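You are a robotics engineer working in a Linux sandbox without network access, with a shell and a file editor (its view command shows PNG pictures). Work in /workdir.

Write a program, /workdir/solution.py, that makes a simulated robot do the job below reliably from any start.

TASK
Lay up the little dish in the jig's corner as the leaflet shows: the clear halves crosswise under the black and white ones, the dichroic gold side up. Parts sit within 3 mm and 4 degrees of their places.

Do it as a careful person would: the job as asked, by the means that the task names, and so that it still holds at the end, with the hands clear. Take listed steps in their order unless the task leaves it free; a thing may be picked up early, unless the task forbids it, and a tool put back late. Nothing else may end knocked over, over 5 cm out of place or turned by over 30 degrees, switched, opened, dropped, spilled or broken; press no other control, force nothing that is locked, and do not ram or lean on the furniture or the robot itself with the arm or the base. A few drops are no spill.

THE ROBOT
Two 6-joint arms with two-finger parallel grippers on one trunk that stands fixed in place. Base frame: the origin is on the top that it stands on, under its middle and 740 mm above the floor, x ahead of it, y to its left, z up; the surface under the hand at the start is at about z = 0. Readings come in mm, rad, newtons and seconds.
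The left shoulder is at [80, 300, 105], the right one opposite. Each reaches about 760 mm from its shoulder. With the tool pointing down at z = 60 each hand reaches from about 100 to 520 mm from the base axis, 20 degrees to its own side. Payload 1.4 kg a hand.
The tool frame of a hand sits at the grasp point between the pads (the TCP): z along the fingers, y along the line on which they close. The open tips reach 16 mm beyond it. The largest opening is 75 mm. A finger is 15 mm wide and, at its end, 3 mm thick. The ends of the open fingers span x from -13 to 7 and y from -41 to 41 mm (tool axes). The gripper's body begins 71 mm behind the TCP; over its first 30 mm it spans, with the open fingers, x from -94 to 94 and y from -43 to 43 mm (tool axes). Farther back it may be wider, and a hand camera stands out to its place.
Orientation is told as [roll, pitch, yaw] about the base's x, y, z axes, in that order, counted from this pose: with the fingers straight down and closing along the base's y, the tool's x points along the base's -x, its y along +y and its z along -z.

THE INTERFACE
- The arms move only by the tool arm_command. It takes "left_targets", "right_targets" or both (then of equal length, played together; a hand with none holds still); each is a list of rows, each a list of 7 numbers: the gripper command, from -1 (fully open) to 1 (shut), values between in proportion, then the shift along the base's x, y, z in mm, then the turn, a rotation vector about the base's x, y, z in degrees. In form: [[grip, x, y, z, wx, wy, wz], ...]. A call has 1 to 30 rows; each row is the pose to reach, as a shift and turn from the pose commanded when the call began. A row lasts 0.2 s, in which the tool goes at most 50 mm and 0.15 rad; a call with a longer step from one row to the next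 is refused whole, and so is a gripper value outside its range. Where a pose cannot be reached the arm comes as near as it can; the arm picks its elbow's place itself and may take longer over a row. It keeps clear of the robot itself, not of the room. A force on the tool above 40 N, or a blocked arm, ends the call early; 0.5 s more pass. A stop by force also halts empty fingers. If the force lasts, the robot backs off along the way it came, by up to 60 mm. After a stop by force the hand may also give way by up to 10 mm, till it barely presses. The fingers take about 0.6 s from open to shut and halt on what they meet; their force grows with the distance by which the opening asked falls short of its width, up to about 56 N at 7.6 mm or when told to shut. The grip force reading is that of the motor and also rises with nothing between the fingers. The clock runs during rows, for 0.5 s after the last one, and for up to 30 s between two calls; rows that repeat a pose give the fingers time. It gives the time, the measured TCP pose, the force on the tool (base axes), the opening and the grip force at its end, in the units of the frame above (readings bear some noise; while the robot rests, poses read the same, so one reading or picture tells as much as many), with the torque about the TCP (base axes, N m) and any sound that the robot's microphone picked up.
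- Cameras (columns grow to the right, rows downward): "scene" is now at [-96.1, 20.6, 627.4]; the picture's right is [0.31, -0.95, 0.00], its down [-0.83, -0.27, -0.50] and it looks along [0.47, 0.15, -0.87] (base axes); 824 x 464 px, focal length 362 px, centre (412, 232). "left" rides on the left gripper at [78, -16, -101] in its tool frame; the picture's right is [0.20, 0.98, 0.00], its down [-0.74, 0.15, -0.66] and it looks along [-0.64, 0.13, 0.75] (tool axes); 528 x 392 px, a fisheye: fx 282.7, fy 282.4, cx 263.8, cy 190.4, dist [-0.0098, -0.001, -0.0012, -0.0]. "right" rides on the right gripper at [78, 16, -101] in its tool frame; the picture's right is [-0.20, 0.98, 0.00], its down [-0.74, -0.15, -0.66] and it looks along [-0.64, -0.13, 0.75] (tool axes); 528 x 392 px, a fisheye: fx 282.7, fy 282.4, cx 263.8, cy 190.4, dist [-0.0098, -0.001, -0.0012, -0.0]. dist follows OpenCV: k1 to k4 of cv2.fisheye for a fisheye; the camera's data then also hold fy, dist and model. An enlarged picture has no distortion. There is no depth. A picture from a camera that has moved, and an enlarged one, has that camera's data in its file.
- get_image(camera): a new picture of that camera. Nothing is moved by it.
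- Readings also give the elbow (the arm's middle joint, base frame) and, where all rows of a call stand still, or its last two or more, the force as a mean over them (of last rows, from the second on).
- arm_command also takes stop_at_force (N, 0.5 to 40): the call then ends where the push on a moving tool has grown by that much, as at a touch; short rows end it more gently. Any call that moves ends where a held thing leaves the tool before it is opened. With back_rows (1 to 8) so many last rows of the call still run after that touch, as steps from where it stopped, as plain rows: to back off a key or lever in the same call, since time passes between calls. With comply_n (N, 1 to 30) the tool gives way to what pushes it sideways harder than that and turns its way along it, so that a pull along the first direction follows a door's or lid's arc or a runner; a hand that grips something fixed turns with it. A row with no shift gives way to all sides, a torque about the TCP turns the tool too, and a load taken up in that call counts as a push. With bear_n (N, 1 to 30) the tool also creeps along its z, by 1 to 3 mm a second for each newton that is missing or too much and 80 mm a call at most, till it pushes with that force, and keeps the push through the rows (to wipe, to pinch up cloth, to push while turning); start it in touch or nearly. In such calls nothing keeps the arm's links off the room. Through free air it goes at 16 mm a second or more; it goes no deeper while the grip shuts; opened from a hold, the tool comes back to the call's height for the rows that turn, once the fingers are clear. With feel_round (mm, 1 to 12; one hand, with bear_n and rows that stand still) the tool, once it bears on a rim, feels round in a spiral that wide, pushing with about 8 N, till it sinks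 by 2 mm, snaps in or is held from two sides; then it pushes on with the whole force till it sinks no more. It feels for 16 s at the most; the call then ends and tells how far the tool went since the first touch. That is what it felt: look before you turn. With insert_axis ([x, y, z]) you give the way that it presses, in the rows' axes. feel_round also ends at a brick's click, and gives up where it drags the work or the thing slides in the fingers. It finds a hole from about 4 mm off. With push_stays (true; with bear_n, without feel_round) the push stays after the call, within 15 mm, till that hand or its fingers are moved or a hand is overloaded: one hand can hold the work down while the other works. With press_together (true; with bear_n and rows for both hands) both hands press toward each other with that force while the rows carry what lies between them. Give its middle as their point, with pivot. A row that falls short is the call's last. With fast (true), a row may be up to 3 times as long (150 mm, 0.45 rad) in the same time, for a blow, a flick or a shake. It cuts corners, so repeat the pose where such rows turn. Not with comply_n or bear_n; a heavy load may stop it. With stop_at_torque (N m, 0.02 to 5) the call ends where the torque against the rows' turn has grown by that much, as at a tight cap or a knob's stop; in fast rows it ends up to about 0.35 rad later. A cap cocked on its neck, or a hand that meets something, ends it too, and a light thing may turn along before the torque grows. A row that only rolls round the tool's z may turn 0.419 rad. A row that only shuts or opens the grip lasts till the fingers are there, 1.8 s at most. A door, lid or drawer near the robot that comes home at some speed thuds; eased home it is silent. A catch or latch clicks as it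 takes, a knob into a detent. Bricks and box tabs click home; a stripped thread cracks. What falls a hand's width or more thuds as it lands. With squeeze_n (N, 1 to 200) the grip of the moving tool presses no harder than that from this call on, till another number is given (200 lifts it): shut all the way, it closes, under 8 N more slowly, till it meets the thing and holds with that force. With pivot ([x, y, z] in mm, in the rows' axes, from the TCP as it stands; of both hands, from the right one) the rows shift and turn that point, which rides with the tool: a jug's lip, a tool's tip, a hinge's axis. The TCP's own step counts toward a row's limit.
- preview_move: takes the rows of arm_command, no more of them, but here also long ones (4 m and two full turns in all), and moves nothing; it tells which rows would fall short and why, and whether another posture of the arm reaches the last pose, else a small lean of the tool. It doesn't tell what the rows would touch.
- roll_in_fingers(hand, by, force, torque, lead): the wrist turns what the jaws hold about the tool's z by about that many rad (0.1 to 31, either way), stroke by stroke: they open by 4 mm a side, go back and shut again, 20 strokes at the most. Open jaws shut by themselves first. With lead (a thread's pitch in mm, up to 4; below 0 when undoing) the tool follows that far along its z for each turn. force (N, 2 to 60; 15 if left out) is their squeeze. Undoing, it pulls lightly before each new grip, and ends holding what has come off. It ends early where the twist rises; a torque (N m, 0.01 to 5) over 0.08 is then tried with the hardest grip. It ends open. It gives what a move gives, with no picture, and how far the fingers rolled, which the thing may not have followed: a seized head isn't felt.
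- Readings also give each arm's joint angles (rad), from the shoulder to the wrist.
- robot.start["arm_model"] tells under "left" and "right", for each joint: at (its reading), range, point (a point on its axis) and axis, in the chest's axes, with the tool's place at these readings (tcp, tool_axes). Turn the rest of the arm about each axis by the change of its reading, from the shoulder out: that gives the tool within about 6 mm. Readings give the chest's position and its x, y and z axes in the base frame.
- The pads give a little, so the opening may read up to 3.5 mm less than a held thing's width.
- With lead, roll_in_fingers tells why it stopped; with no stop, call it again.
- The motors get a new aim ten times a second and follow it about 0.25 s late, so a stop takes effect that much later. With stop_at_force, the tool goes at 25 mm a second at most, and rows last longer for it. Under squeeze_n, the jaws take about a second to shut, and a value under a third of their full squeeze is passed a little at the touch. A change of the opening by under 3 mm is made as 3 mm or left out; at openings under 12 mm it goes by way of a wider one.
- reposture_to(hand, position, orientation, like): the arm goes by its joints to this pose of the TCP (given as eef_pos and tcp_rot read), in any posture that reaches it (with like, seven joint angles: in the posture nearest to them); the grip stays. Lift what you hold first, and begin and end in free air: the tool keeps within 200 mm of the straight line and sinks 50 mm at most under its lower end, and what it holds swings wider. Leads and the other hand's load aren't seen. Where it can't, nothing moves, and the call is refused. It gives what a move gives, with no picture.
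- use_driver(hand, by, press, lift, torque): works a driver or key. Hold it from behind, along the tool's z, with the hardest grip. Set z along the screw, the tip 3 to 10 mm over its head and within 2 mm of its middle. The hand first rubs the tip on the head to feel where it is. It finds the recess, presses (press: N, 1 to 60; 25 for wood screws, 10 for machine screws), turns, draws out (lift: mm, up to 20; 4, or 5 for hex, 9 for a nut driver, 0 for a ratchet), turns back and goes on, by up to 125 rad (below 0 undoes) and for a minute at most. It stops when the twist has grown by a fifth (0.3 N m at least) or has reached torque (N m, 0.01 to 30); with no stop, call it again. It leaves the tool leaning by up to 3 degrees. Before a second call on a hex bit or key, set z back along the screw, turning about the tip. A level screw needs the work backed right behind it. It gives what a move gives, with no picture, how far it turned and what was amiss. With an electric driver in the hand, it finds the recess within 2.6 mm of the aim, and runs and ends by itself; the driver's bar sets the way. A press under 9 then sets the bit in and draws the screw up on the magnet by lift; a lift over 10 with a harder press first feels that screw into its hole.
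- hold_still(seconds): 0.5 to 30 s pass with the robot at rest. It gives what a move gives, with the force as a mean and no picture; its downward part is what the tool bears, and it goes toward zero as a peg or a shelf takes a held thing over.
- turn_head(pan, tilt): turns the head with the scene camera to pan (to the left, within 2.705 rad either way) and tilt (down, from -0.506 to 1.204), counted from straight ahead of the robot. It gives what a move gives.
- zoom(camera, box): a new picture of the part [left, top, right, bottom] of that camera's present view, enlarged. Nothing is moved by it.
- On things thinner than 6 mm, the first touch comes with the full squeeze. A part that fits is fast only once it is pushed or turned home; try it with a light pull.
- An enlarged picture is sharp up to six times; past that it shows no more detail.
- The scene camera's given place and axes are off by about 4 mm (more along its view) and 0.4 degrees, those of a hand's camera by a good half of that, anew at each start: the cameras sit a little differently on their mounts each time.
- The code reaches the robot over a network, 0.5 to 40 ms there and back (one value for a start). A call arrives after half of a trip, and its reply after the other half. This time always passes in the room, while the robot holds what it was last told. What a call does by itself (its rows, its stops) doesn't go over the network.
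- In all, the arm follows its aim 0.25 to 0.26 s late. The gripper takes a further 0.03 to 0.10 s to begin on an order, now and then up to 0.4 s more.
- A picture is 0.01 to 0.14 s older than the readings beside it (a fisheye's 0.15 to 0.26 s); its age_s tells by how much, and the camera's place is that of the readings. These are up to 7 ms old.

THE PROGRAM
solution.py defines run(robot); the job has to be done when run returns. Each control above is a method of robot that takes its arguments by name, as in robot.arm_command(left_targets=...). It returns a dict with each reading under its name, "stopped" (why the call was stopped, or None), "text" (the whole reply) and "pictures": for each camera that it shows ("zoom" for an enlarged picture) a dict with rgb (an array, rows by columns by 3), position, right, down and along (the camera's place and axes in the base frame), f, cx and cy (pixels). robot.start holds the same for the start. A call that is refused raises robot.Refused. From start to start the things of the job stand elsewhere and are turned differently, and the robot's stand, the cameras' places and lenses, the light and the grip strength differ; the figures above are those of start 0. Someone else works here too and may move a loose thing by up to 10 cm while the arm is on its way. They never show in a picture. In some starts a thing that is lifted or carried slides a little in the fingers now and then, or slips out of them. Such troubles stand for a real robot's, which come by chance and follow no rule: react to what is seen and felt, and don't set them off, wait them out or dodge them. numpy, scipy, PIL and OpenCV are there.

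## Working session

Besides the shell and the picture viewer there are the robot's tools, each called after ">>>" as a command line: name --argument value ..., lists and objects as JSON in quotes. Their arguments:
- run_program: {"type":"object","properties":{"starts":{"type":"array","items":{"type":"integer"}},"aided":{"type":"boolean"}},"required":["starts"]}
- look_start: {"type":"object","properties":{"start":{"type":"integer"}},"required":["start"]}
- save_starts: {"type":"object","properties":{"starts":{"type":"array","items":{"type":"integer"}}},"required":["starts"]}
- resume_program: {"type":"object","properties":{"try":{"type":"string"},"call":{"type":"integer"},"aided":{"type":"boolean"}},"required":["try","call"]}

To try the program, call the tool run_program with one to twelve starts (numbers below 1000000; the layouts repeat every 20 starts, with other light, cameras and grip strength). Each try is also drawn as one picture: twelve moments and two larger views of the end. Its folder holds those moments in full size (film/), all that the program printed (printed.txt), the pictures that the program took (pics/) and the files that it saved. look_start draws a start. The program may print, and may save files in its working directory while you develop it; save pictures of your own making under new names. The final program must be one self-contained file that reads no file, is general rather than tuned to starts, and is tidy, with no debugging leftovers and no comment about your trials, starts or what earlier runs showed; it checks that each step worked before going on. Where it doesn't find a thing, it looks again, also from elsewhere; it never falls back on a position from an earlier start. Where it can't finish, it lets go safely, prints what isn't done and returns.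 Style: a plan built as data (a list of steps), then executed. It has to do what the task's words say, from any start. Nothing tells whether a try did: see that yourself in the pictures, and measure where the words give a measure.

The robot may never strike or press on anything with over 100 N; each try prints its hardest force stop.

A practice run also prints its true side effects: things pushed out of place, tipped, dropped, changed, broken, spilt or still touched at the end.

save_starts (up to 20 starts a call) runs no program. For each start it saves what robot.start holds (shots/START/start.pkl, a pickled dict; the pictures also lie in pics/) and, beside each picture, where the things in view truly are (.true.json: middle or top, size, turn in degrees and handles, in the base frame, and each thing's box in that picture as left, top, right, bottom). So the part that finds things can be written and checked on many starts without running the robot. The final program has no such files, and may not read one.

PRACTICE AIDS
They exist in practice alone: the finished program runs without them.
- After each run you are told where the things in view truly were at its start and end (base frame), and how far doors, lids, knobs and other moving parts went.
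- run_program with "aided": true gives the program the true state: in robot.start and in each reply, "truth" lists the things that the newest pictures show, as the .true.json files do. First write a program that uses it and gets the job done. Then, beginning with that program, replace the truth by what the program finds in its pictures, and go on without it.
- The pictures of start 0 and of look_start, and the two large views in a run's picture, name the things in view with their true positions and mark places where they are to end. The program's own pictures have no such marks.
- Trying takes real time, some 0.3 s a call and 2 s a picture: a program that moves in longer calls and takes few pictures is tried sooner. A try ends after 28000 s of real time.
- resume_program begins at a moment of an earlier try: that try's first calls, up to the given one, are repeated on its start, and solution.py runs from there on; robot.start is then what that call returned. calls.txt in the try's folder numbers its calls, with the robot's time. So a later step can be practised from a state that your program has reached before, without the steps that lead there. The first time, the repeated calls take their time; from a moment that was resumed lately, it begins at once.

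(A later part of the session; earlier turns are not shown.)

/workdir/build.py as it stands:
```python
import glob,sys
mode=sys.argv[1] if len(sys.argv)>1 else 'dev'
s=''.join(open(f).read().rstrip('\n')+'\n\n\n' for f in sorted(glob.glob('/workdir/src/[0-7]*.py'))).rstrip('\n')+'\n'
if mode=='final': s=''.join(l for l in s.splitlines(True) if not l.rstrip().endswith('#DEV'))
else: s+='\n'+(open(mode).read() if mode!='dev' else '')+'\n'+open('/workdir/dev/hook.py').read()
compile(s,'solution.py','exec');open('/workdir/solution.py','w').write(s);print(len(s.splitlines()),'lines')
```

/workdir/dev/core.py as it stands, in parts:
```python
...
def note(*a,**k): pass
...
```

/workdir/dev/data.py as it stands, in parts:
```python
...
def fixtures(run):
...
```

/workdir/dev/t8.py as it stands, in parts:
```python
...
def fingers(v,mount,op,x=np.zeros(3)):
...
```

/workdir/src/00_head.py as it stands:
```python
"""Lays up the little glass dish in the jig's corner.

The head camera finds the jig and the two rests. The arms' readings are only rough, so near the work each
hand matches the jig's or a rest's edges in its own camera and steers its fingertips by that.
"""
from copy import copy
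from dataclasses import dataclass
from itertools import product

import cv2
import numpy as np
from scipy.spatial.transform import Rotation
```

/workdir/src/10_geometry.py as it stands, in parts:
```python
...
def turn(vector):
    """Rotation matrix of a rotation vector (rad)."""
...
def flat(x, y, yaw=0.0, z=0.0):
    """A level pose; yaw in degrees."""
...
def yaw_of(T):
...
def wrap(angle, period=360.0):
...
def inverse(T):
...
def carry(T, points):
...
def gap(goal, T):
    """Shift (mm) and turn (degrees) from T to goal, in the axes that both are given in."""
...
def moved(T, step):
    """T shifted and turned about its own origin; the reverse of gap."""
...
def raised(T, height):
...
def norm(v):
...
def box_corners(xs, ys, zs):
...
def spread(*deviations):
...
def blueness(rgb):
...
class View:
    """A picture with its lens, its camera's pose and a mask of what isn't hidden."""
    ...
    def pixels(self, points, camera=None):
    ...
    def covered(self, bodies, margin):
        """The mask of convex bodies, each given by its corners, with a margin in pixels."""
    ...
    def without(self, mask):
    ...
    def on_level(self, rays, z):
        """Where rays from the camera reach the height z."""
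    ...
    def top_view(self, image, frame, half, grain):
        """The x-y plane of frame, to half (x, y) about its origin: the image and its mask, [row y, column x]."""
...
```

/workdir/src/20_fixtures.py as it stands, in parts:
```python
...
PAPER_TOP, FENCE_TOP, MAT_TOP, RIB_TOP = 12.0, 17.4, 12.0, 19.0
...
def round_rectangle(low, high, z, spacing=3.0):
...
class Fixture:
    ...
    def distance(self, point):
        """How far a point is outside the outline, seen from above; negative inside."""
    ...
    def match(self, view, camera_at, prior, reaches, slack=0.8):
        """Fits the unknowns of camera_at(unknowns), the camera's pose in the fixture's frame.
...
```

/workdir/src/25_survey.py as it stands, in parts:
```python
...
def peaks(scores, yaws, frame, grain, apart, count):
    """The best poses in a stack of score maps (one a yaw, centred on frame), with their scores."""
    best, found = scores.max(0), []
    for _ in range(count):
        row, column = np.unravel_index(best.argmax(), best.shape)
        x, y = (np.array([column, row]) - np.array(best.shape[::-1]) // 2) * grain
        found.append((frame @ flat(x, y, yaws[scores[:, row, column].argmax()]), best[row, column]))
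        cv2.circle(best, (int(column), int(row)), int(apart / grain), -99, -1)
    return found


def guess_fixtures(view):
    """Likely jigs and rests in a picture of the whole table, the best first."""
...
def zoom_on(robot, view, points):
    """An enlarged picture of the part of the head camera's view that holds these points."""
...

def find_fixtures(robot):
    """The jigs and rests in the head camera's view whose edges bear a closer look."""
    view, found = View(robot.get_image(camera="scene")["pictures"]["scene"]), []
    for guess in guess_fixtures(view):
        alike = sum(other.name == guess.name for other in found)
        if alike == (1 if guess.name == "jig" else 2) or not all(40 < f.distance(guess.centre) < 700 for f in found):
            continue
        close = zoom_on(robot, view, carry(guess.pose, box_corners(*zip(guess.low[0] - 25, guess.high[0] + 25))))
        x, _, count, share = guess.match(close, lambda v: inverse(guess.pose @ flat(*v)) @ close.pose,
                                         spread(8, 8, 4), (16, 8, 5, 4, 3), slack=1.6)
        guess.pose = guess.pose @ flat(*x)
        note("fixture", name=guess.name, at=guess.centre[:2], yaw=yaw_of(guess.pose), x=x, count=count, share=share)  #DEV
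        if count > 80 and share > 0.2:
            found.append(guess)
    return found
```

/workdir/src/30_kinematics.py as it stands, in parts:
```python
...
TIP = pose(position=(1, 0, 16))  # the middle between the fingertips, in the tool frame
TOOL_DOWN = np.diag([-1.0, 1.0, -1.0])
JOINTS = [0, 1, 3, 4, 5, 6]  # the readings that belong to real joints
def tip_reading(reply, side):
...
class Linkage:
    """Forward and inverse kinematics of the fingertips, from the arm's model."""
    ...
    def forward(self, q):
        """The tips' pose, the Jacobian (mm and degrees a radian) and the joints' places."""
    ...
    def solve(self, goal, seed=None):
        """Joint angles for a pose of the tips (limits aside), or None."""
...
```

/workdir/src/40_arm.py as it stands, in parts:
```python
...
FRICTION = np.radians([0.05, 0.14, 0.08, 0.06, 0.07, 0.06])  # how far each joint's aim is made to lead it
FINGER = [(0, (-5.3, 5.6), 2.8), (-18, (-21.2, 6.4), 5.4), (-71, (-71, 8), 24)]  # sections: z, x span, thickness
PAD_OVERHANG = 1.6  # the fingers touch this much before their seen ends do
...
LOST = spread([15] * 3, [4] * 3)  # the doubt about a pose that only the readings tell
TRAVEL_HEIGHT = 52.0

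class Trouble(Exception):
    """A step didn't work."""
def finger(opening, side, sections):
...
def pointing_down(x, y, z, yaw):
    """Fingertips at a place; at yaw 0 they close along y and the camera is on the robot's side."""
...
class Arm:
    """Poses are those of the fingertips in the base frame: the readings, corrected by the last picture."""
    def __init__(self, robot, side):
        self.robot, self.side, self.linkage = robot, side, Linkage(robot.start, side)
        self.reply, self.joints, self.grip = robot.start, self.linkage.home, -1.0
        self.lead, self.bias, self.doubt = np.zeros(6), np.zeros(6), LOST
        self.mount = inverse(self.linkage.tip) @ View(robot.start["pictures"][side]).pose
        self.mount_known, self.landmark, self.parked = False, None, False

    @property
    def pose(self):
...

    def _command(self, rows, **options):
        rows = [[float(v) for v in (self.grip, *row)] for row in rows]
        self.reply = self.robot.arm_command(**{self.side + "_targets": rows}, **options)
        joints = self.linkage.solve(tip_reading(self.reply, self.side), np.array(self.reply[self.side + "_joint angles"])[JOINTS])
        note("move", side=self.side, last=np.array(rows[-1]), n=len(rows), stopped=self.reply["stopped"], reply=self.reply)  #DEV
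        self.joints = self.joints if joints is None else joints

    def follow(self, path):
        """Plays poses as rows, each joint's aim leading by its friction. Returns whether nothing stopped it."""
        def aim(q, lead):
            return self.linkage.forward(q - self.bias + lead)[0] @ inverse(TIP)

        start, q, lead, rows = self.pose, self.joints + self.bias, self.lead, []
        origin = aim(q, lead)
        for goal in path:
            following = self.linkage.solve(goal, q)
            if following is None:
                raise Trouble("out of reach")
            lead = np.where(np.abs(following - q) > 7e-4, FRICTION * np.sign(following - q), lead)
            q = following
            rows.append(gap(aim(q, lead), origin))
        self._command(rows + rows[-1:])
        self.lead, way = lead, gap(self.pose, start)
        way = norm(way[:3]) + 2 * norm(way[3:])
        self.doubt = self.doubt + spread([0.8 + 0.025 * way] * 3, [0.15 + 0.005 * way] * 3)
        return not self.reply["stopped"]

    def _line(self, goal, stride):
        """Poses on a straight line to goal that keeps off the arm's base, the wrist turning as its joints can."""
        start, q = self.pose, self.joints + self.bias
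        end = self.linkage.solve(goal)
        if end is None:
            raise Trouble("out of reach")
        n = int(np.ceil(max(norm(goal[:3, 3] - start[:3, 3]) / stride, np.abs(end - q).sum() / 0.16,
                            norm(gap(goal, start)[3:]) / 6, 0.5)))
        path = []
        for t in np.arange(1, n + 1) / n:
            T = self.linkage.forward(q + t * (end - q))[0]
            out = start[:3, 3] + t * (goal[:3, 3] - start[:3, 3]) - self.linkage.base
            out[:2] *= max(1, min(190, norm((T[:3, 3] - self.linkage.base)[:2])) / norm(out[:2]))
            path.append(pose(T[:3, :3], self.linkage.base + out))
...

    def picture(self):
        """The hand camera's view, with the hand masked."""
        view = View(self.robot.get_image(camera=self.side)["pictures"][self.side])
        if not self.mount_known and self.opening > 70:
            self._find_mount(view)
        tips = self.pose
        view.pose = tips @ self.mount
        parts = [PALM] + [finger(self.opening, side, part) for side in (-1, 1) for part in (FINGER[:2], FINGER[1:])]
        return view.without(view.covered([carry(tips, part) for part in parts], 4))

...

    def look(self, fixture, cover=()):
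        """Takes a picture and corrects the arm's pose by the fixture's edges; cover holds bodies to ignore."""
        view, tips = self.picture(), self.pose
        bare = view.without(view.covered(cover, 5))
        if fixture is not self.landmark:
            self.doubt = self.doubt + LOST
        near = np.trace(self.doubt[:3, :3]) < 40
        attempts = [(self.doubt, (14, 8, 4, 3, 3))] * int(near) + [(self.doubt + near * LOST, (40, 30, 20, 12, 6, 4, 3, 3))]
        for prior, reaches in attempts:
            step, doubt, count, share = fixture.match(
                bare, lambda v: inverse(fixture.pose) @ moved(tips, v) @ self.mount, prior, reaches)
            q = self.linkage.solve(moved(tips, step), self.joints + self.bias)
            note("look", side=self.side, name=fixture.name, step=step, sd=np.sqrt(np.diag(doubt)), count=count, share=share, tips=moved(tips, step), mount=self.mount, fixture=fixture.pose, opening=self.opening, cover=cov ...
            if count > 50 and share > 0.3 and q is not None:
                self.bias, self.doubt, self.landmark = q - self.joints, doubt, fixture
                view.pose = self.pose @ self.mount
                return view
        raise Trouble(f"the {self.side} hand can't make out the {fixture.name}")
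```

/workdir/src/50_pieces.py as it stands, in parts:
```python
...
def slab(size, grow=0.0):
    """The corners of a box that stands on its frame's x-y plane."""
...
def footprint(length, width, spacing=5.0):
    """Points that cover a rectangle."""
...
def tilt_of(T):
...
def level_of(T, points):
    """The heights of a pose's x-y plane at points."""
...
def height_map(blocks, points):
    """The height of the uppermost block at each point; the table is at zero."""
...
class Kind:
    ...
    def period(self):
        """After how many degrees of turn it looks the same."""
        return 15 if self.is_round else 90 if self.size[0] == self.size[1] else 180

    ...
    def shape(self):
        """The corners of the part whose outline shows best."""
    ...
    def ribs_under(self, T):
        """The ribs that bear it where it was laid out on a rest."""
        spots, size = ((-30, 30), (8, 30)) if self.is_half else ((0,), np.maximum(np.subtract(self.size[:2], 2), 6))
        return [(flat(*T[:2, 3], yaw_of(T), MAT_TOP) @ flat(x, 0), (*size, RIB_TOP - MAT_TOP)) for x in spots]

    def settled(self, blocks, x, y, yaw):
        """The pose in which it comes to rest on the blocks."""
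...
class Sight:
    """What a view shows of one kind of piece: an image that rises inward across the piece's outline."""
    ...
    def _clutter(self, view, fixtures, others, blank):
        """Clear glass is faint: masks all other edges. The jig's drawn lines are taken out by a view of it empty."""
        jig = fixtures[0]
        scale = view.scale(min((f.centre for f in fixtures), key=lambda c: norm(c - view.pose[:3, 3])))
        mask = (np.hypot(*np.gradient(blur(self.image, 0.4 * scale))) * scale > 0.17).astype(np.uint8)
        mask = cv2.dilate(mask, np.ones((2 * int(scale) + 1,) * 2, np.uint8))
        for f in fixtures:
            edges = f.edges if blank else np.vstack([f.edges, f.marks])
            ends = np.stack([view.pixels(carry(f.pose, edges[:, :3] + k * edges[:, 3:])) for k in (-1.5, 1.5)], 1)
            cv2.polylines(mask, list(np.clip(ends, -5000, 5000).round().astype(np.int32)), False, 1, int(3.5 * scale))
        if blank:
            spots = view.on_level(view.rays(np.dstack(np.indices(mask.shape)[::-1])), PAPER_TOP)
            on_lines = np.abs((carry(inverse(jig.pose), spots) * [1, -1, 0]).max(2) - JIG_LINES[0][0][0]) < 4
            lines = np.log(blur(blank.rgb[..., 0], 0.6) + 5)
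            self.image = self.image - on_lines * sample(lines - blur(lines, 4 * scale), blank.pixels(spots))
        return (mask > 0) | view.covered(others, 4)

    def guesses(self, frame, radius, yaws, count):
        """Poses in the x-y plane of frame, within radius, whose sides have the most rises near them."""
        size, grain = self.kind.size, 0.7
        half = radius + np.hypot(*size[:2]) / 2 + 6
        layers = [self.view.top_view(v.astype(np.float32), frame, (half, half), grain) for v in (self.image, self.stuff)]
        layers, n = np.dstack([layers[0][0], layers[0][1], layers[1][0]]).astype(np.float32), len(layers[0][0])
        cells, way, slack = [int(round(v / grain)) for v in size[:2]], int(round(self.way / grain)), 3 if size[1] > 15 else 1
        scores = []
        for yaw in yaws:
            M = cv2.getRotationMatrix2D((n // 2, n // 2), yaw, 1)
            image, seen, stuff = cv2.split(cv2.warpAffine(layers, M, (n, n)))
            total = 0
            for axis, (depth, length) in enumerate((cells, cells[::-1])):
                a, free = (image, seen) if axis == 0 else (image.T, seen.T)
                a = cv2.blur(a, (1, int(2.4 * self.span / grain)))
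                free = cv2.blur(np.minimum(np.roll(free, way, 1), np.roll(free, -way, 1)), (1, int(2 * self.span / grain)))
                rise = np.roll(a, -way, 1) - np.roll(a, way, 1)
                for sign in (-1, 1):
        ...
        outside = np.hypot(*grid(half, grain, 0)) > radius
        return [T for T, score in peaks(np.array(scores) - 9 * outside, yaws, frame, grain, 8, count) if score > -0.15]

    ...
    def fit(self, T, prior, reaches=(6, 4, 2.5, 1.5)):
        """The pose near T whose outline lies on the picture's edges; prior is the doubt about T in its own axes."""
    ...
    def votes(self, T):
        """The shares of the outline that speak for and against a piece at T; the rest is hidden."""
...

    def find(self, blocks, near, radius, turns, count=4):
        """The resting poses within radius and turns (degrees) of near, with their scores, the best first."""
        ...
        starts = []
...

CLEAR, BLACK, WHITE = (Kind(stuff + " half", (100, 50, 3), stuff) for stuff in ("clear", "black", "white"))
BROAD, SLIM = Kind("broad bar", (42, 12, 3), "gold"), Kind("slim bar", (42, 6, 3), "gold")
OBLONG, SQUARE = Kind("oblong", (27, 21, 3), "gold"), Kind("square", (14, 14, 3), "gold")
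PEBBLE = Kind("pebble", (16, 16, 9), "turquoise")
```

View /workdir/dev/a.png

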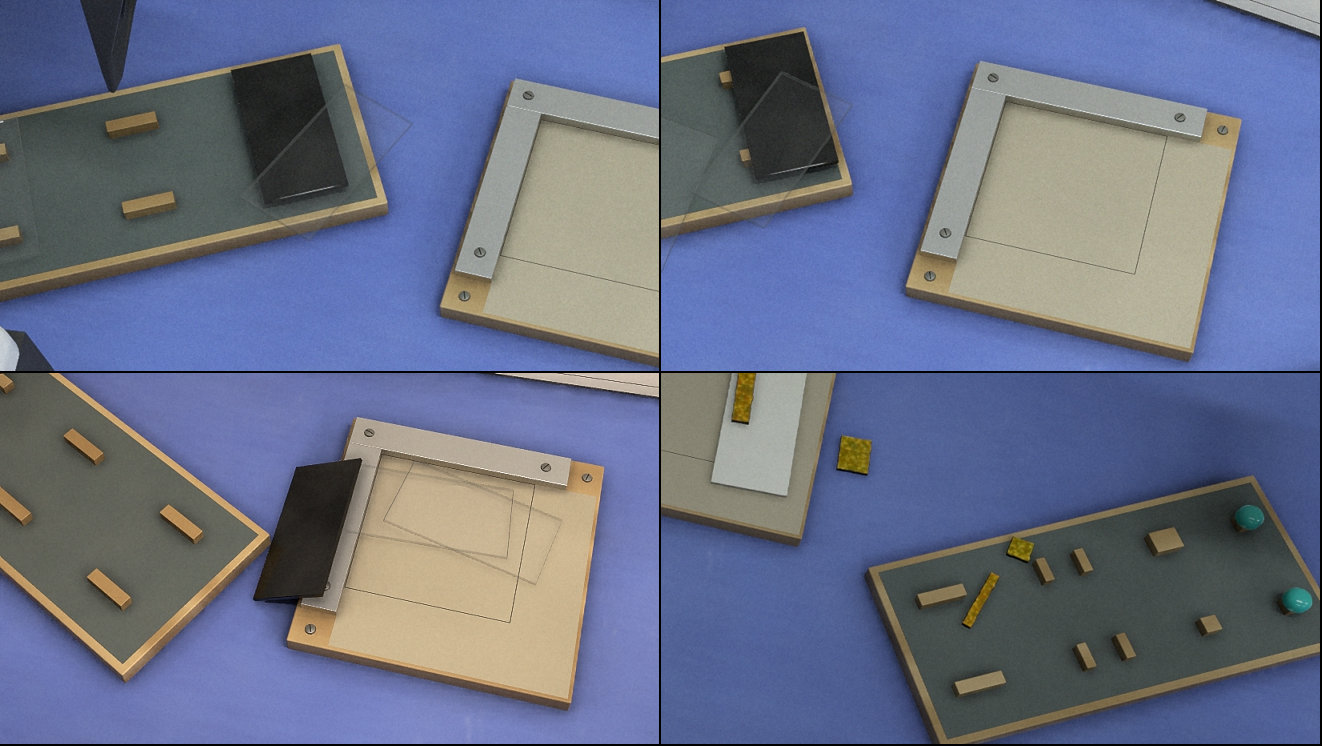

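```bash
cd /workdir && python3 - <<'EOF'
p='src/50_pieces.py';s=open(p).read()
s=s.replace("return 15 if self.is_round","return 45 if self.is_round")
s=s.replace('''        spots, size = ((-30, 30), (8, 30)) if self.is_half else ((0,), np.maximum(np.subtract(self.size[:2], 2), 6))
''','''        length, width, _ = self.size
        spots, size = (((-30, 30), (8, 30)) if self.is_half else ((-10, 10), (7, 16)) if length > 35
                       else ((0,), (length - 3, width - 3)))
''')
s=s.replace('''        for f in fixtures:
            edges = f.edges if blank else np.vstack([f.edges, f.marks])
            ends = np.stack([view.pixels(carry(f.pose, edges[:, :3] + k * edges[:, 3:])) for k in (-1.5, 1.5)], 1)
''','''        rim = np.array(round_rectangle(*self.kind.shape[[0, -1]], self.kind.size[2] / 2))
        known = [(f.pose, f.edges if blank else np.vstack([f.edges, f.marks])) for f in fixtures]
        for where, edges in known + [(other.pose, rim) for other in others if other.kind == self.kind]:
            ends = np.stack([view.pixels(carry(where, edges[:, :3] + k * edges[:, 3:])) for k in (-1.5, 1.5)], 1)
''')
s=s.replace("return (mask > 0) | view.covered(others, 4)","return (mask > 0) | view.covered([other.body() for other in others if other.kind != self.kind], 4)")
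a=s.index("    def find(self");b=s.index("CLEAR, BLACK, WHITE")
s=s[:a]+'''    def fit_resting(self, T):
        lean = 0.3 + min(tilt_of(T), 4)
        return self.fit(T, spread(5, 5, lean / 2, lean, lean, 0.01 if self.kind.is_round else 6))

    def find(self, blocks, near, radius, turns):
        """Poses within radius and turns (degrees) of near in which the piece may lie, the likeliest first."""
        kind, starts, middle = self.kind, [], self.kind.shape[:, 2].mean()
        turns = 0 if kind.is_round else min(turns, kind.period / 2)
        guesses = self.guesses(flat(*near[:2, 3], yaw_of(near), near[2, 3] + middle), radius, np.arange(-turns, turns + 1, 3.0))
        for guess, z in product(guesses, range(27, -1, -3)):
            ray = guess[:3, 3] - self.view.pose[:3, 3]
            T = kind.settled(blocks, *self.view.on_level(ray, z + middle)[:2], yaw_of(guess))
            T[:2, 3] = self.view.on_level(ray, T[2, 3] + middle)[:2]
            if abs(T[2, 3] - z) <= 2.5 and all(norm(gap(T, other)) > 2.5 for other in starts):
                starts.append(T)
        found = [(self.fit_resting(T), 0.0) for T in starts]
        if kind.is_half:  # it may lean in a way that the blocks don't foretell
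            found += [(self.fit(T, spread(10, 10, 6, 20, 20, 8), (14, 10, 7, 5, 3, 2, 1.5)), 0.15) for T in guesses]
        rated = [(np.subtract(*self.votes(T)) - doubt + 0.002 * T[2, 3] - 0.005 * tilt_of(T), T)
                 for T, doubt in found if -3 < carry(T, slab(kind.size))[:, 2].min() < 30]
        return [T for _, T in sorted(rated, key=lambda r: -r[0])]


@dataclass(eq=False)
class Piece:
    kind: Kind
    pose: np.ndarray = None

    def body(self, grow=0.0):
        return carry(self.pose, slab(self.kind.size, grow))

    @property
    def block(self):
        return self.pose, self.kind.size

    def lies_on(self, other):
        points = carry(self.pose, footprint(self.kind.size[0] - 4, self.kind.size[1] - 4))
        under = height_map([other.block], points)
        return (under > 0).any() and np.median((points[:, 2] - under)[under > 0]) > -1.6


'''+s[b:]
s=s.replace("def guesses(self, frame, radius, yaws, count):","def guesses(self, frame, radius, yaws):").replace("grain, 8, count) if score","grain, 8, 4) if score")
open(p,'w').write(s)

p='src/40_arm.py';s=open(p).read()
a=s.index("    def _command");b=s.index("    def picture")
s=s[:a]+'''    def _command(self, rows, **options):
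        rows = [[float(v) for v in (self.grip, *row)] for row in rows]
        try:
            self.reply = self.robot.arm_command(**{self.side + "_targets": rows}, **options)
        except self.robot.Refused as refusal:
            raise Trouble(f"a move was refused: {refusal}")
        joints = self.linkage.solve(tip_reading(self.reply, self.side), np.array(self.reply[self.side + "_joint angles"])[JOINTS])
        note("move", side=self.side, last=np.array(rows[-1]), n=len(rows), stopped=self.reply["stopped"], reply=self.reply)  #DEV
        self.joints = self.joints if joints is None else joints

    def follow(self, path):
        """Plays poses as rows, each joint's aim leading by its friction."""
        def aim(q, lead):
            return self.linkage.forward(q - self.bias + lead)[0] @ inverse(TIP)

        start, q, lead, rows = self.pose, self.joints + self.bias, self.lead, []
        origin = aim(q, lead)
        for goal in path:
            following = self.linkage.solve(goal, q)
            if following is None:
                raise Trouble("out of reach")
            lead = np.where(np.abs(following - q) > 7e-4, FRICTION * np.sign(following - q), lead)
            q = following
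            rows.append(gap(aim(q, lead), origin))
        self._command(rows + rows[-1:])
        self.lead, way = lead, gap(self.pose, start)
        way = norm(way[:3]) + 2 * norm(way[3:])
        self.doubt = self.doubt + spread([0.8 + 0.025 * way] * 3, [0.15 + 0.005 * way] * 3)
        self.strain += self.pose[2, 3] - path[-1][2, 3]
        if self.load and not self.holds(self.load.width):
            raise Trouble(f"the {self.load.piece.kind.name} slipped out of the fingers")
        if self.reply["stopped"]:
            raise Trouble(f"a move was stopped: {self.reply['stopped']}")

    def holds(self, width):
        return abs(self.opening - (width - 0.8)) < 2.5

    def _line(self, goal, stride):
        """Poses on a straight line to goal that keeps off the arm's base, the wrist turning as its joints can."""
        start, q = self.pose, self.joints + self.bias
        end = self.linkage.solve(goal)
        if end is None:
            raise Trouble("out of reach")
        n = int(np.ceil(max(norm(goal[:3, 3] - start[:3, 3]) / stride, np.abs(end - q).sum() / 0.16,
                            norm(gap(goal, start)[3:]) / 6, 0.5)))
        path = []
        for t in np.arange(1, n + 1) / n:
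            T = self.linkage.forward(q + t * (end - q))[0]
            out = start[:3, 3] + t * (goal[:3, 3] - start[:3, 3]) - self.linkage.base
            out[:2] *= max(1, min(190, norm((T[:3, 3] - self.linkage.base)[:2])) / norm(out[:2]))
            path.append(pose(T[:3, :3], self.linkage.base + out))
        return path

    def go(self, goal, within=1.0, tries=3, stride=20.0):
        """Moves straight to goal, then corrects by the readings."""
        self.parked = False
        for k in range(tries):
            miss = gap(goal, self.pose)
            if k and norm(miss[:3]) < within and norm(miss[3:]) < 0.7 * within:
                break
            path = self._line(goal, stride)
            while len(path) > 28:
                self.follow(path[:24])
                path = self._line(goal, stride)
            self.follow(path)

    def rise(self, height):
        if self.pose[2, 3] < height - 4:
            self.go(raised(self.pose, height - self.pose[2, 3]), tries=1, stride=12)

    def travel(self, goal):
        """Goes to goal, or to a safe height over it, by way of that height."""
        height = max(TRAVEL_HEIGHT, min(self.pose[2, 3], goal[2, 3]))
        self.rise(height)
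        self.go(raised(goal, max(0, height - goal[2, 3])), 3, 2)

    def park(self):
        """Swings outward, clear of the work and of the head camera's view."""
        if not self.parked:
            bearing = PARK_BEARING * np.sign(self.linkage.base[1])
            self.rise(80)
            self.go(flat(*self.linkage.base[:2], bearing) @ pointing_down(205, 0, 125, 0), tries=1, stride=30)
            self.parked = True

    def set_grip(self, opening, **options):
        self.grip = float(np.clip(1 - opening / 37.5, -1, 1))
        self._command(np.zeros((3, 6)), **options)

'''+s[b:]
s=s.replace("TRAVEL_HEIGHT = 52.0","TRAVEL_HEIGHT, PARK_BEARING = 48.0, 55.0")
s=s.replace("        self.mount_known, self.landmark, self.parked = False, None, False\n","""        self.mount_known, self.landmark, self.parked, self.load = False, None, False, None
        self.strain = 0.0  # how much of the downward way asked for the hand hasn't gone
""")
a=s.index("    def look(")
s=s[:a]+'''    def look(self, fixtures, cover):
        """Takes a picture and corrects the arm's pose by the first fixture that matches; cover holds bodies to ignore."""
        view, tips = self.picture(), self.pose
        bare = view.without(view.covered(cover, 5))
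        for fixture in fixtures:
            doubt = self.doubt if fixture is self.landmark else self.doubt + LOST
            near = np.trace(doubt[:3, :3]) < 40
            attempts = [(doubt, (14, 8, 4, 3, 3))] * int(near) + [(doubt + near * LOST, (40, 30, 20, 12, 6, 4, 3, 3))]
            for prior, reaches in attempts:
                step, doubt, count, share = fixture.match(
                    bare, lambda v: inverse(fixture.pose) @ moved(tips, v) @ self.mount, prior, reaches)
                q = self.linkage.solve(moved(tips, step), self.joints + self.bias)
                note("look", side=self.side, name=fixture.name, step=step, sd=np.sqrt(np.diag(doubt)), count=count, share=share, tips=moved(tips, step), mount=self.mount, fixture=fixture.pose, opening=self.opening, cover=cover)  #DEV
                if count > 50 and share > 0.3 and q is not None:
                    self.bias, self.doubt, self.landmark = q - self.joints, doubt, fixture
                    view.pose = self.pose @ self.mount
                    return view
        raise Trouble(f"the {self.side} hand can't make out where it is")
'''
open(p,'w').write(s)
EOF
cat > src/55_bench.py <<'EOF'
# ---------------------------------------------------------------- what is known of the table

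def square_about(centre, half):
    return centre + box_corners((-half, half), (-half, half), (0,))


class Bench:
    """The arms, the fixtures and the pieces, kept up to date by looking."""

    def __init__(self, robot, pieces):
        self.robot, self.pieces = robot, pieces
        self.arms = [Arm(robot, side) for side in ("left", "right")]
        self.fixtures, self.overview, self.blank = [], None, None

    @property
    def jig(self):
        return self.fixtures[0]

    def nearest(self, point):
        return sorted(self.fixtures, key=lambda fixture: fixture.distance(point))

    def others(self, piece):
        return [other for other in self.pieces if other is not piece and other.pose is not None]

    def blocks(self, piece=None, bearing=False):
        """Everything but the piece itself; with bearing, also without what lies on it."""
        others = [other for other in self.others(piece) if not (bearing and piece.pose is not None and other.lies_on(piece))]
        return [block for fixture in self.fixtures for block in fixture.blocks()] + [other.block for other in others]

    def park(self):
        for arm in self.arms:
            arm.park()

    def look(self, arm):
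        """A hand camera's view, with the arm's pose corrected by it."""
        load = arm.load and arm.load.piece
        cover = [other.body(1) for other in self.others(load) if norm(other.pose[:3, 3] - arm.pose[:3, 3]) < 300]
        if load:
            cover.append(carry(arm.pose @ arm.load.held, slab(load.kind.size, 4)))
        return arm.look(self.nearest(arm.pose[:3, 3])[:2], cover)

    def jig_view(self):
        """A close view of the jig from the head, its camera's pose corrected by the jig's edges."""
        self.park()
        view = zoom_on(self.robot, self.overview, square_about(self.jig.centre, 100))
        bare = view.without(view.covered([piece.body(1) for piece in self.others(None)], 4))
        step, _, count, _ = self.jig.match(bare, lambda v: inverse(self.jig.pose) @ moved(view.pose, v),
                                           spread([4] * 3, [0.4] * 3), (8, 4, 3, 3), slack=1.6)
        note("jig_view", step=step, count=count, pose=moved(view.pose, step))  #DEV
        if count < 60:
            raise Trouble("the jig isn't where it was")
        view.pose = moved(view.pose, step)
        return view

    def survey(self):
        """Finds the jig and the rests, or finds them again; turns the head where some are missing."""
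        self.park()
        (pan, tilt), found, home = self.robot.start["head pan, tilt"], [], None
        for k, swing in enumerate((0, 0.4, -0.4, -0.8)):
            if k:
                self.robot.turn_head(pan=pan + swing, tilt=tilt)
            view = View(self.robot.get_image(camera="scene")["pictures"]["scene"])
            found += find_fixtures(self.robot, view, found)
            if home is None and any(fixture.name == "jig" for fixture in found):
                home = pan + swing
            if len(found) == 3:
                break
        if k:
            self.robot.turn_head(pan=pan if home is None else home, tilt=tilt)
            view = View(self.robot.get_image(camera="scene")["pictures"]["scene"])
        if home is None:
            raise Trouble("the jig can't be seen")
        self.overview = view
        for fixture in sorted(found, key=lambda f: f.name):
            self._adopt(fixture)

    def _adopt(self, new):
        """Adds a fixture, or moves the known one, with what lies on it, to where it now is."""
        known = [f for f in self.fixtures if f.name == new.name and norm(f.centre - new.centre) < 130]
        if not known:
            self.fixtures.append(new)
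            return
        old = min(known, key=lambda f: norm(f.centre - new.centre))
        turned = wrap(yaw_of(new.pose) - yaw_of(old.pose), 180)
        if norm(old.centre - new.centre) > 3 or abs(turned) > 1.5:
            change = flat(*new.pose[:2, 3], yaw_of(old.pose) + turned) @ inverse(old.pose)
            for piece in self.others(None):
                if old.distance(piece.pose[:3, 3]) < 0:
                    piece.pose = change @ piece.pose
            old.pose = change @ old.pose

    def take_stock(self):
        """Finds the pieces where they are laid out, and so the ribs under them."""
        self.blank = self.jig_view()
        for rest in self.fixtures[1:]:
            view = zoom_on(self.robot, self.overview, carry(rest.pose, slab((310, 164, 25))))
            for piece in sorted(self.pieces, key=lambda p: p.kind == CLEAR):
                if piece.pose is None:
                    self.search(piece, self.sight(piece, view), raised(rest.pose, RIB_TOP), 125, sure=True)
        for piece in self.pieces:
            if piece.pose is None:
                self.locate(piece)
        for rest in self.fixtures[1:]:
            rest.ribs = [(inverse(rest.pose) @ where, size) for piece in self.others(None)
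                         if rest.distance(piece.pose[:3, 3]) < 0 for where, size in piece.kind.ribs_under(piece.pose)]

    def sight(self, piece, view, blank=None):
        return Sight(view, piece.kind, self.fixtures, self.others(piece), blank)

    def confirm(self, piece, sight):
        """Whether the piece shows where it is thought to be; its pose is then measured anew."""
        T = sight.fit_resting(piece.kind.settled(self.blocks(piece, True), *piece.pose[:2, 3], yaw_of(piece.pose)))
        for T in (T, sight.fit_resting(piece.pose)):
            pro, contra = sight.votes(T)
            note("confirm", name=piece.kind.name, pro=pro, contra=contra, d=gap(T, piece.pose), pose=T)  #DEV
            if pro > 0.08 and contra < 0.17 * pro:
                piece.pose = T
                return True
        return False

    def search(self, piece, sight, near, radius, turns=90, sure=False):
        """Whether the piece shows within radius of near; its pose is then set."""
        twins = [other.pose for other in self.others(piece) if other.kind == piece.kind]
        for T in sight.find(self.blocks(piece, True), near, radius, turns):
            if all(norm(gap(T, twin)[:2]) > 10 for twin in twins):
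                pro, contra = sight.votes(T)
                note("search", name=piece.kind.name, radius=radius, pro=pro, contra=contra, at=T[:3, 3], yaw=yaw_of(T), tilt=tilt_of(T), pose=T)  #DEV
                if pro > (0.5 if sure else 0.3) and contra < (0.25 if sure else 0.4) * pro:
                    piece.pose = T
                    return True
                break
        return False

    def _head_view(self, centre):
        self.park()
        return zoom_on(self.robot, self.overview, square_about(centre, 130))

    def _hand_view(self, centre):
        arm = min(self.arms, key=lambda a: norm(a.linkage.base - centre))
        out = centre - arm.linkage.base
        bearing = flat(*arm.linkage.base[:2], np.degrees(np.arctan2(out[1], out[0])))
        self.arms[arm is self.arms[0]].park()
        arm.set_grip(75)
        arm.travel(bearing @ pointing_down(np.clip(norm(out[:2]) + 10, 200, 400), 0, 110, 0))
        return self.look(arm)

    def locate(self, piece):
        """Looks for a piece where it was last, then all over the table, with the head and with a hand."""
        last = (self.jig.centre if piece.pose is None else piece.pose[:3, 3]) * [1, 1, 0] + [0, 0, 14]
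        tiles = sorted(box_corners((190, 360, 500), range(-600, 601, 170), (14,)), key=lambda p: norm(p - last))
        rests = [carry(rest.pose, (x, 0, RIB_TOP)) for rest in self.fixtures[1:] for x in (-65, 65)]
        rounds = [(self._head_view, [last]), (self._head_view, tiles[:4]), (self._hand_view, [last]),
                  (self._head_view, tiles[4:]), (self._hand_view, rests)]
        for viewer, centres in rounds:
            for centre in centres:
                try:
                    if self.search(piece, self.sight(piece, viewer(centre)), pose(position=centre), 125):
                        return
                except Trouble:
                    continue
        piece.pose = None

    def inspect(self):
        """Looks at the jig and measures the pieces in it, the upper ones first."""
        view = self.jig_view()
        for piece in sorted(self.others(None), key=lambda p: -p.pose[2, 3]):
            if self.jig.distance(piece.pose[:3, 3]) < 0:
                sight = self.sight(piece, view, self.blank)
                hidden = any(other.lies_on(piece) for other in self.others(piece)) and sum(sight.votes(piece.pose)) < 0.12
                if not (hidden or self.confirm(piece, sight) or self.search(piece, sight, piece.pose, 110, sure=True)):
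                    self.locate(piece)

    def free_spots(self, kind):
        """Places on the bare table near a fixture with room for a piece and the fingers, the roomiest first."""
        self.park()
        view, grain = View(self.robot.get_image(camera="scene")["pictures"]["scene"]), 4.0
        rgb, seen = view.top_view(view.rgb, flat(300, 0), (200, 500), grain)
        room = grain * cv2.distanceTransform(np.pad((blueness(rgb) > 0.07) & seen, 1).astype(np.uint8), cv2.DIST_L2, 5)[1:-1, 1:-1]
        cells = np.argwhere(room[::3, ::3] > np.hypot(*kind.size[:2]) / 2 + 20) * 3
        spots = np.column_stack([cells[:, ::-1] * grain + (100, -500), np.zeros(len(cells))])
        off = np.min([fixture.distance(spots) for fixture in self.fixtures], 0)
        return spots[np.argsort(np.abs(off - kind.size[0] / 2 - 45))]
EOF
cat > src/60_work.py <<'EOF'
# ---------------------------------------------------------------- handling the pieces

SQUEEZE = 15.0
FINGER_END = FINGER[0][2]  # a finger's thickness at its end
LEANS = (0, 8, -8, 16, -16)  # leaning the hand about its closing line adds reach
RELEASE_GAP, PUSH_OPENING, PUSH_GAP, OVERTRAVEL = 3.0, 14.0, 4.5, 2.5


def hand_over(frame, lean):
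    """The fingertips closing along a frame's y, leaning, with their lowest corner in its x-y plane."""
    lean = np.radians(lean)
    return frame @ pose(turn([0, -lean, 0]) @ TOOL_DOWN, (0, 0, 5 * abs(np.sin(lean))))


def floor_under_fingers(blocks, frame, inner, outer):
    """How far the blocks stand above a frame's x-y plane where the fingers are, inner to outer along its y."""
    points = carry(frame, box_corners((-6, 0, 6), np.outer((-1, 1), np.linspace(inner, outer, 6)).ravel(), (0,)))
    return (height_map(blocks, points) - points[:, 2]).max()


@dataclass
class Grasp:
    """A way to carry a piece: the hand's pose in the piece's frame, and that frame at both ends."""
    arm: Arm
    hand: np.ndarray
    width: float
    gap: float
    source: np.ndarray
    target: np.ndarray


@dataclass
class Load:
    """A piece in the fingers; held is its pose in the frame of the fingertips."""
    piece: Piece
    held: np.ndarray
    width: float


class Worker:
    def __init__(self, bench):
        self.bench = bench

    # ---- choosing how

    def ease(self, arm, hand):
        """How well an arm reaches a pose and sees its landmark from there; None where it doesn't reach."""
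        if norm((hand[:3, 3] - arm.linkage.base)[:2]) > 540:
            return None
        room = min(arm.linkage.room(raised(hand, height)) for height in (0, 45))
        fixture = self.bench.nearest(hand[:3, 3])[0]
        rays = carry(inverse(hand @ arm.mount) @ fixture.pose, fixture.edges[:, :3])
        return (rays[:, 2] > 0.72 * norm(rays)).mean() + 3 * min(room, 0.2) if room > 0.02 else None

    def best(self, arm, options):
        """Of (hand pose, anything) pairs the one that an arm does most easily, after its ease."""
        rated = [(self.ease(arm, hand), hand, extra) for hand, extra in options]
        return max((r for r in rated if r[0] is not None), key=lambda r: r[0], default=None)

    def plan_carry(self, piece, source, target):
        """The plainest grasp with room for the fingers at both ends (at the source alone without a target), or None."""
        kind, blocks = piece.kind, self.bench.blocks(piece)
        shifts = (0, 15, -15, 30, -30) if kind.is_half else (0, 10, -10) if kind.size[0] > 35 else (0,)
        grips = [(shift, 0, kind.size[1]) for shift in shifts] + [(0, 90, kind.size[0])] * (kind.period == 180 and not kind.is_half)
        turns = [flat(0, 0, angle) for angle in range(0, 360, kind.period)]
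        deepest = 3.0 if kind.is_round else 1.3
        for (shift, angle, width), gap_, lean in sorted(product(grips, (8.0, 3.5), LEANS), key=lambda o: (
                abs(o[0][0]) / 15 + o[0][1] / 60 + (8 - o[1]) / 2 + abs(o[2]) / 10)):
            grip = flat(shift, 0, angle)
            ends = []
            for frame, room in ((source, gap_), (source if target is None else target, RELEASE_GAP)):
                floors = [(frame @ T, floor_under_fingers(blocks, frame @ T @ grip, width / 2 + 1.5, width / 2 + room + FINGER_END))
                          for T in turns]
                ends.append([(hand_over(T @ raised(grip, max(floor, 0)), lean), T) for T, floor in floors if floor < deepest])
            rated = [(arm, *(self.best(arm, end) for end in ends)) for arm in self.bench.arms]
            rated = [r for r in rated if r[1] and r[2]]
            if rated:
                arm, (_, hand, start), (_, _, end) = max(rated, key=lambda r: r[1][0] + r[2][0])
                note("grasp", name=kind.name, side=arm.side, shift=shift, angle=angle, gap=gap_, lean=lean, at=start[:3, 3], to=end[:3, 3])  #DEV
                return Grasp(arm, inverse(start) @ hand, width, gap_, start, end)
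        return None

    def plan_by_table(self, piece, target=None):
        """A grasp that takes a piece to the bare table, from where an arm can take it on to target."""
        spots = self.bench.free_spots(piece.kind)
        reach = np.array([norm(spots - arm.linkage.base) for arm in self.bench.arms])
        spots = spots[(reach.min(0) > 200) & ((reach.min(0) if target is None else reach.max(0)) < 440)]
        if target is None:
            spots = spots[norm(spots - piece.pose[:3, 3]) < 300]
        for spot, yaw in product(spots[:40:4], (0, 90)):
            between = flat(*spot[:2], yaw)
            grasp = self.plan_carry(piece, piece.pose, between)
            if grasp and (target is None or self.plan_carry(piece, between, target)):
                return grasp
        return None

    # ---- moving by sight

    def steer(self, arm, goal, within, low, high, seen=None):
        """Brings the fingertips to goal(), to within so many mm sideways and from low to high in height.

        seen(view) may change the goal after each look."""
        arm.strain = 0.0
        for k in range(8):
            arm.go(goal(), 0.9, 3, stride=8)
            if arm.strain > 9:
                raise Trouble("something is under the fingers")
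            view = self.bench.look(arm)
            if seen:
                seen(view)
            off = gap(arm.pose, goal())
            note("steer", k=k, off=off, strain=arm.strain)  #DEV
            if norm(off[:2]) < within * (1 + k / 8) and low < off[2] < high and norm(off[3:]) < 1.2 + k / 8:
                return
        raise Trouble("the hand doesn't come to its place")

    def approach(self, arm, hand, height):
        self.bench.arms[arm is self.bench.arms[0]].park()
        arm.travel(raised(hand, height))
        return self.bench.look(arm)

    # ---- picking up and laying down

    def pick(self, piece, grasp):
        arm, bench = grasp.arm, self.bench
        piece.pose = grasp.source

        def goal():
            return piece.pose @ grasp.hand

        def measure(view):
            sight = bench.sight(piece, view)
            if not (bench.confirm(piece, sight) or bench.search(piece, sight, piece.pose, 12, 12)):
                raise Trouble(f"the {piece.kind.name} isn't where it was")
            if norm(gap(piece.pose, grasp.source)) > 12:
                raise Trouble(f"the {piece.kind.name} has moved")

        def check(view):
            pro, contra = bench.sight(piece, view).votes(piece.pose)
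            if contra > max(pro, 0.3):
                measure(view)

        arm.set_grip(75)
        measure(self.approach(arm, goal(), 50))
        arm.set_grip(min(75, grasp.width + 2 * grasp.gap))
        self.steer(arm, lambda: raised(goal(), 14), 2.5, -3, 3, measure)
        self.steer(arm, goal, 1.2, -1.5, 0.8, check)
        off = inverse(goal()) @ arm.pose
        arm.set_grip(0, squeeze_n=SQUEEZE)
        arm.set_grip(0)
        note("gripped", name=piece.kind.name, opening=arm.opening, off=off[:3, 3])  #DEV
        if not arm.holds(grasp.width):
            arm.set_grip(min(75, grasp.width + 2 * grasp.gap))
            raise Trouble(f"the fingers missed the {piece.kind.name}")
        arm.load = Load(piece, inverse(grasp.hand @ pose(position=off[:3, 3] * [1, 0, 1])), grasp.width)

    def measure_load(self, arm, view):
        """Sees how the piece sits in the fingers: it can slide along them and swing about their closing line."""
        load = arm.load
        sight, axes = self.bench.sight(load.piece, view), np.kron(np.eye(2), load.held[:3, :3].T)
        swing, twist = (4, 0.5) if load.piece.kind.is_half else (0.01, 0.01) if load.piece.kind.is_round else (1, 1)
        T = sight.fit(arm.pose @ load.held, axes @ spread(4, 0.7, 0.5, 0.3, swing, twist) @ axes.T)
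        pro, contra = sight.votes(T)
        note("load", name=load.piece.kind.name, pro=pro, contra=contra, d=gap(inverse(arm.pose) @ T, load.held))  #DEV
        if pro > 0.15 and contra < 0.4 * pro:
            load.held = inverse(arm.pose) @ T

    def lay(self, grasp):
        arm, load = grasp.arm, grasp.arm.load

        def goal():
            """Neither the piece nor the fingertips quite touch: fingers that rub would drag the glass below."""
            hand = grasp.target @ inverse(load.held)
            ends = carry(hand, finger(load.width, 1, FINGER[:1]) + [0, 0, PAD_OVERHANG])
            return raised(hand, max(0.8, 1.5 + grasp.target[2, 3] - ends[:, 2].min()))

        self.measure_load(arm, self.approach(arm, goal(), 30))
        self.steer(arm, lambda: raised(goal(), 8), 2.5, -3, 3, lambda view: self.measure_load(arm, view))
        self.steer(arm, goal, 1.5 if load.piece.kind.is_half else 0.8, -1.0, 1.1)
        self.release(arm)

    def release(self, arm):
        load, T = arm.load, arm.pose @ arm.load.held
        load.piece.pose = None
        load.piece.pose = load.piece.kind.settled(self.bench.blocks(load.piece), *T[:2, 3], yaw_of(T))
        arm.load = None
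        arm.set_grip(max(13, load.width + 2 * RELEASE_GAP))
        note("released", name=load.piece.kind.name, at=(inverse(self.bench.jig.pose) @ T)[:3, 3], tips=arm.pose[2, 3])  #DEV
        arm.go(raised(arm.pose, 14), tries=1, stride=5)

    def carry_piece(self, piece, grasp):
        self.pick(piece, grasp)
        self.lay(grasp)

    def let_go(self):
        """Sets down what a hand still holds, right where it is, and frees the fingers."""
        for arm in self.bench.arms:
            if arm.load and arm.holds(arm.load.width):
                T, piece = arm.pose @ arm.load.held, arm.load.piece
                resting = piece.kind.settled(self.bench.blocks(piece), *T[:2, 3], yaw_of(T))
                with suppress(Trouble):
                    arm.go(raised(arm.pose, carry(resting, slab(piece.kind.size))[:, 2].max() - T[2, 3]), stride=6)
            if arm.load:
                self.release(arm)

    # ---- pushing

    def plan_push(self, piece, outward):
        """The arm and hand pose for a push on the side of a piece that faces outward, or None."""
        size, T = piece.kind.size, piece.pose
        depth = min(size[k] / 2 / max(abs(T[:3, k] @ outward), 1e-6) for k in (0, 1))
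        side = T[:3, 3] + depth * outward
        side[2] = level_of(T, side)
        frame = flat(*(side + (PUSH_GAP + FINGER_END + PUSH_OPENING / 2) * outward)[:2],
                     np.degrees(np.arctan2(outward[1], outward[0])) + 90, side[2])
        floor = floor_under_fingers(self.bench.blocks(piece), frame, PUSH_OPENING / 2, PUSH_OPENING / 2 + FINGER_END + PUSH_GAP - 1.5)
        for lean in LEANS if floor < 1 else ():
            options = [(hand_over(raised(frame, max(floor, -3) + 1) @ flat(0, 0, angle), lean), None) for angle in (0, 180)]
            rated = [(self.best(arm, options), arm) for arm in self.bench.arms]
            rated = [(best[0] + 0.5 * (not arm.parked), arm, best[1]) for best, arm in rated if best]
            if rated:
                return (*max(rated, key=lambda r: r[0])[1:], side)
        return None

    def push(self, piece, outward, way):
        """Slides a piece against outward by up to way. The hand stands still and one opening finger does the
        pushing, which is far steadier than the arm. Returns whether there was room for the fingers."""
        plan = self.plan_push(piece, outward)
        if plan is None:
            return False
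        arm, hand, side = plan
        self.approach(arm, hand, 30)
        arm.set_grip(PUSH_OPENING)
        self.steer(arm, lambda: raised(hand, 9), 2.0, -3, 3)
        self.steer(arm, lambda: hand, 1.5, -1.2, 0.8)
        ahead = (arm.pose[:3, 3] - side) @ outward - FINGER_END
        opening = min(75, 2 * (ahead + way + OVERTRAVEL))
        arm.set_grip(opening)
        note("pushed", name=piece.kind.name, side=arm.side, way=way, tips=arm.pose[2, 3], want=opening, got=arm.opening)  #DEV
        arm.set_grip(max(PUSH_OPENING, opening - 12))
        arm.go(raised(arm.pose, 14), tries=1, stride=5)
        piece.pose = pose(position=-min(way, opening / 2 - ahead) * outward) @ piece.pose
        return True
EOF
cat > src/70_job.py <<'EOF'
# ---------------------------------------------------------------- the job

@dataclass(eq=False)
class Step:
    """A piece and its place in the jig's frame: x, y, yaw and the height of its underside."""
    kind: Kind
    place: tuple
    piece: Piece = None
    tries: int = 0


def make_plan():
    """The leaflet's steps, in its order."""
    base, top, trim = PAPER_TOP, PAPER_TOP + 3, PAPER_TOP + 6
    return [Step(CLEAR, (50, -25, 0, base)), Step(CLEAR, (50, -75, 0, base)),
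            Step(BLACK, (25, -50, 90, top)), Step(WHITE, (75, -50, 90, top)),
            Step(BROAD, (25, -14, 0, trim)), Step(SLIM, (25, -88, 0, trim)),
            Step(OBLONG, (25, -41, 0, trim)), Step(SQUARE, (25, -68, 0, trim)),
            Step(PEBBLE, (75, -25, 0, trim)), Step(PEBBLE, (75, -75, 0, trim))]


OUTWARD = np.array([[1.0, 0, 0], [0, -1.0, 0]])  # away from each of the two fences, in the jig's frame
SIDE_ROOM, END_ROOM = 9.0, 6.0  # a half is laid down this far from its place, for the fingers, then pushed home
MOST_TRIES, MOST_ACTIONS = 12, 60


class Job:
    """Carries out a plan: after every action it looks at the jig and takes up the first step that isn't done."""

    def __init__(self, robot, plan):
        self.plan = plan
        for step in plan:
            step.piece = Piece(step.kind)
        self.bench = Bench(robot, [step.piece for step in plan])
        self.worker = Worker(self.bench)

    def place(self, step):
        return self.bench.jig.pose @ flat(*step.place)

    def error(self, step):
        """The piece's offsets from its place: away from each fence, in height, and in yaw."""
        T = inverse(self.bench.jig.pose) @ step.piece.pose
        shift = T[:3, 3] - flat(*step.place)[:3, 3]
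        return OUTWARD @ shift, shift[2], 0 if step.kind.is_round else wrap(yaw_of(T) - step.place[2], step.kind.period)

    def is_level(self, step):
        return step.piece.pose is not None and abs(self.error(step)[1]) < 1.5 and tilt_of(step.piece.pose) < 2.5

    def is_done(self, step):
        if not self.is_level(step):
            return False
        offsets, _, yaw = self.error(step)
        return norm(offsets) < (2.0 if step.tries < 4 else 2.6) and abs(yaw) < (2.6 if step.tries < 4 else 3.5)

    def can_slide_home(self, step):
        if not (step.kind.is_half and self.is_level(step)):
            return False
        offsets, _, yaw = self.error(step)
        return offsets.min() > -2 and offsets.max() < 65 and abs(yaw) < 15

    def share_out(self):
        """Of two like pieces, the earlier step gets the one that is nearer to being in place."""
        for first, second in combinations(self.plan, 2):
            if first.kind == second.kind and not self.is_done(first):
                costs = []
                for _ in range(2):
                    known = first.piece.pose is not None
                    costs.append((not known, not self.can_slide_home(first), known and norm(self.error(first)[0])))
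                    first.piece, second.piece = second.piece, first.piece
                if costs[1] < costs[0] and not (self.is_done(second) and not second.kind.is_half):
                    first.piece, second.piece = second.piece, first.piece

    def slide_home(self, step):
        """Pushes a half into the corner: sideways, by way of its neighbour if that is laid, then lengthwise."""
        sideways = int(step.place[2] == 0)
        outer = [s for s in self.plan if s.place[3] == step.place[3] and self.can_slide_home(s)][-1]
        for pushed, axis in ((outer, sideways), (step, 1 - sideways)):
            outward = self.bench.jig.pose[:3, :3] @ OUTWARD[axis]
            self.worker.push(pushed.piece, outward, max(0, self.error(pushed)[0][axis]))
            offsets, _, yaw = self.error(pushed)
            if offsets[axis] < 1:
                pushed.piece.pose = pushed.piece.pose @ flat(0, 0, -yaw)

    def landing(self, step):
        """Where a piece is laid down."""
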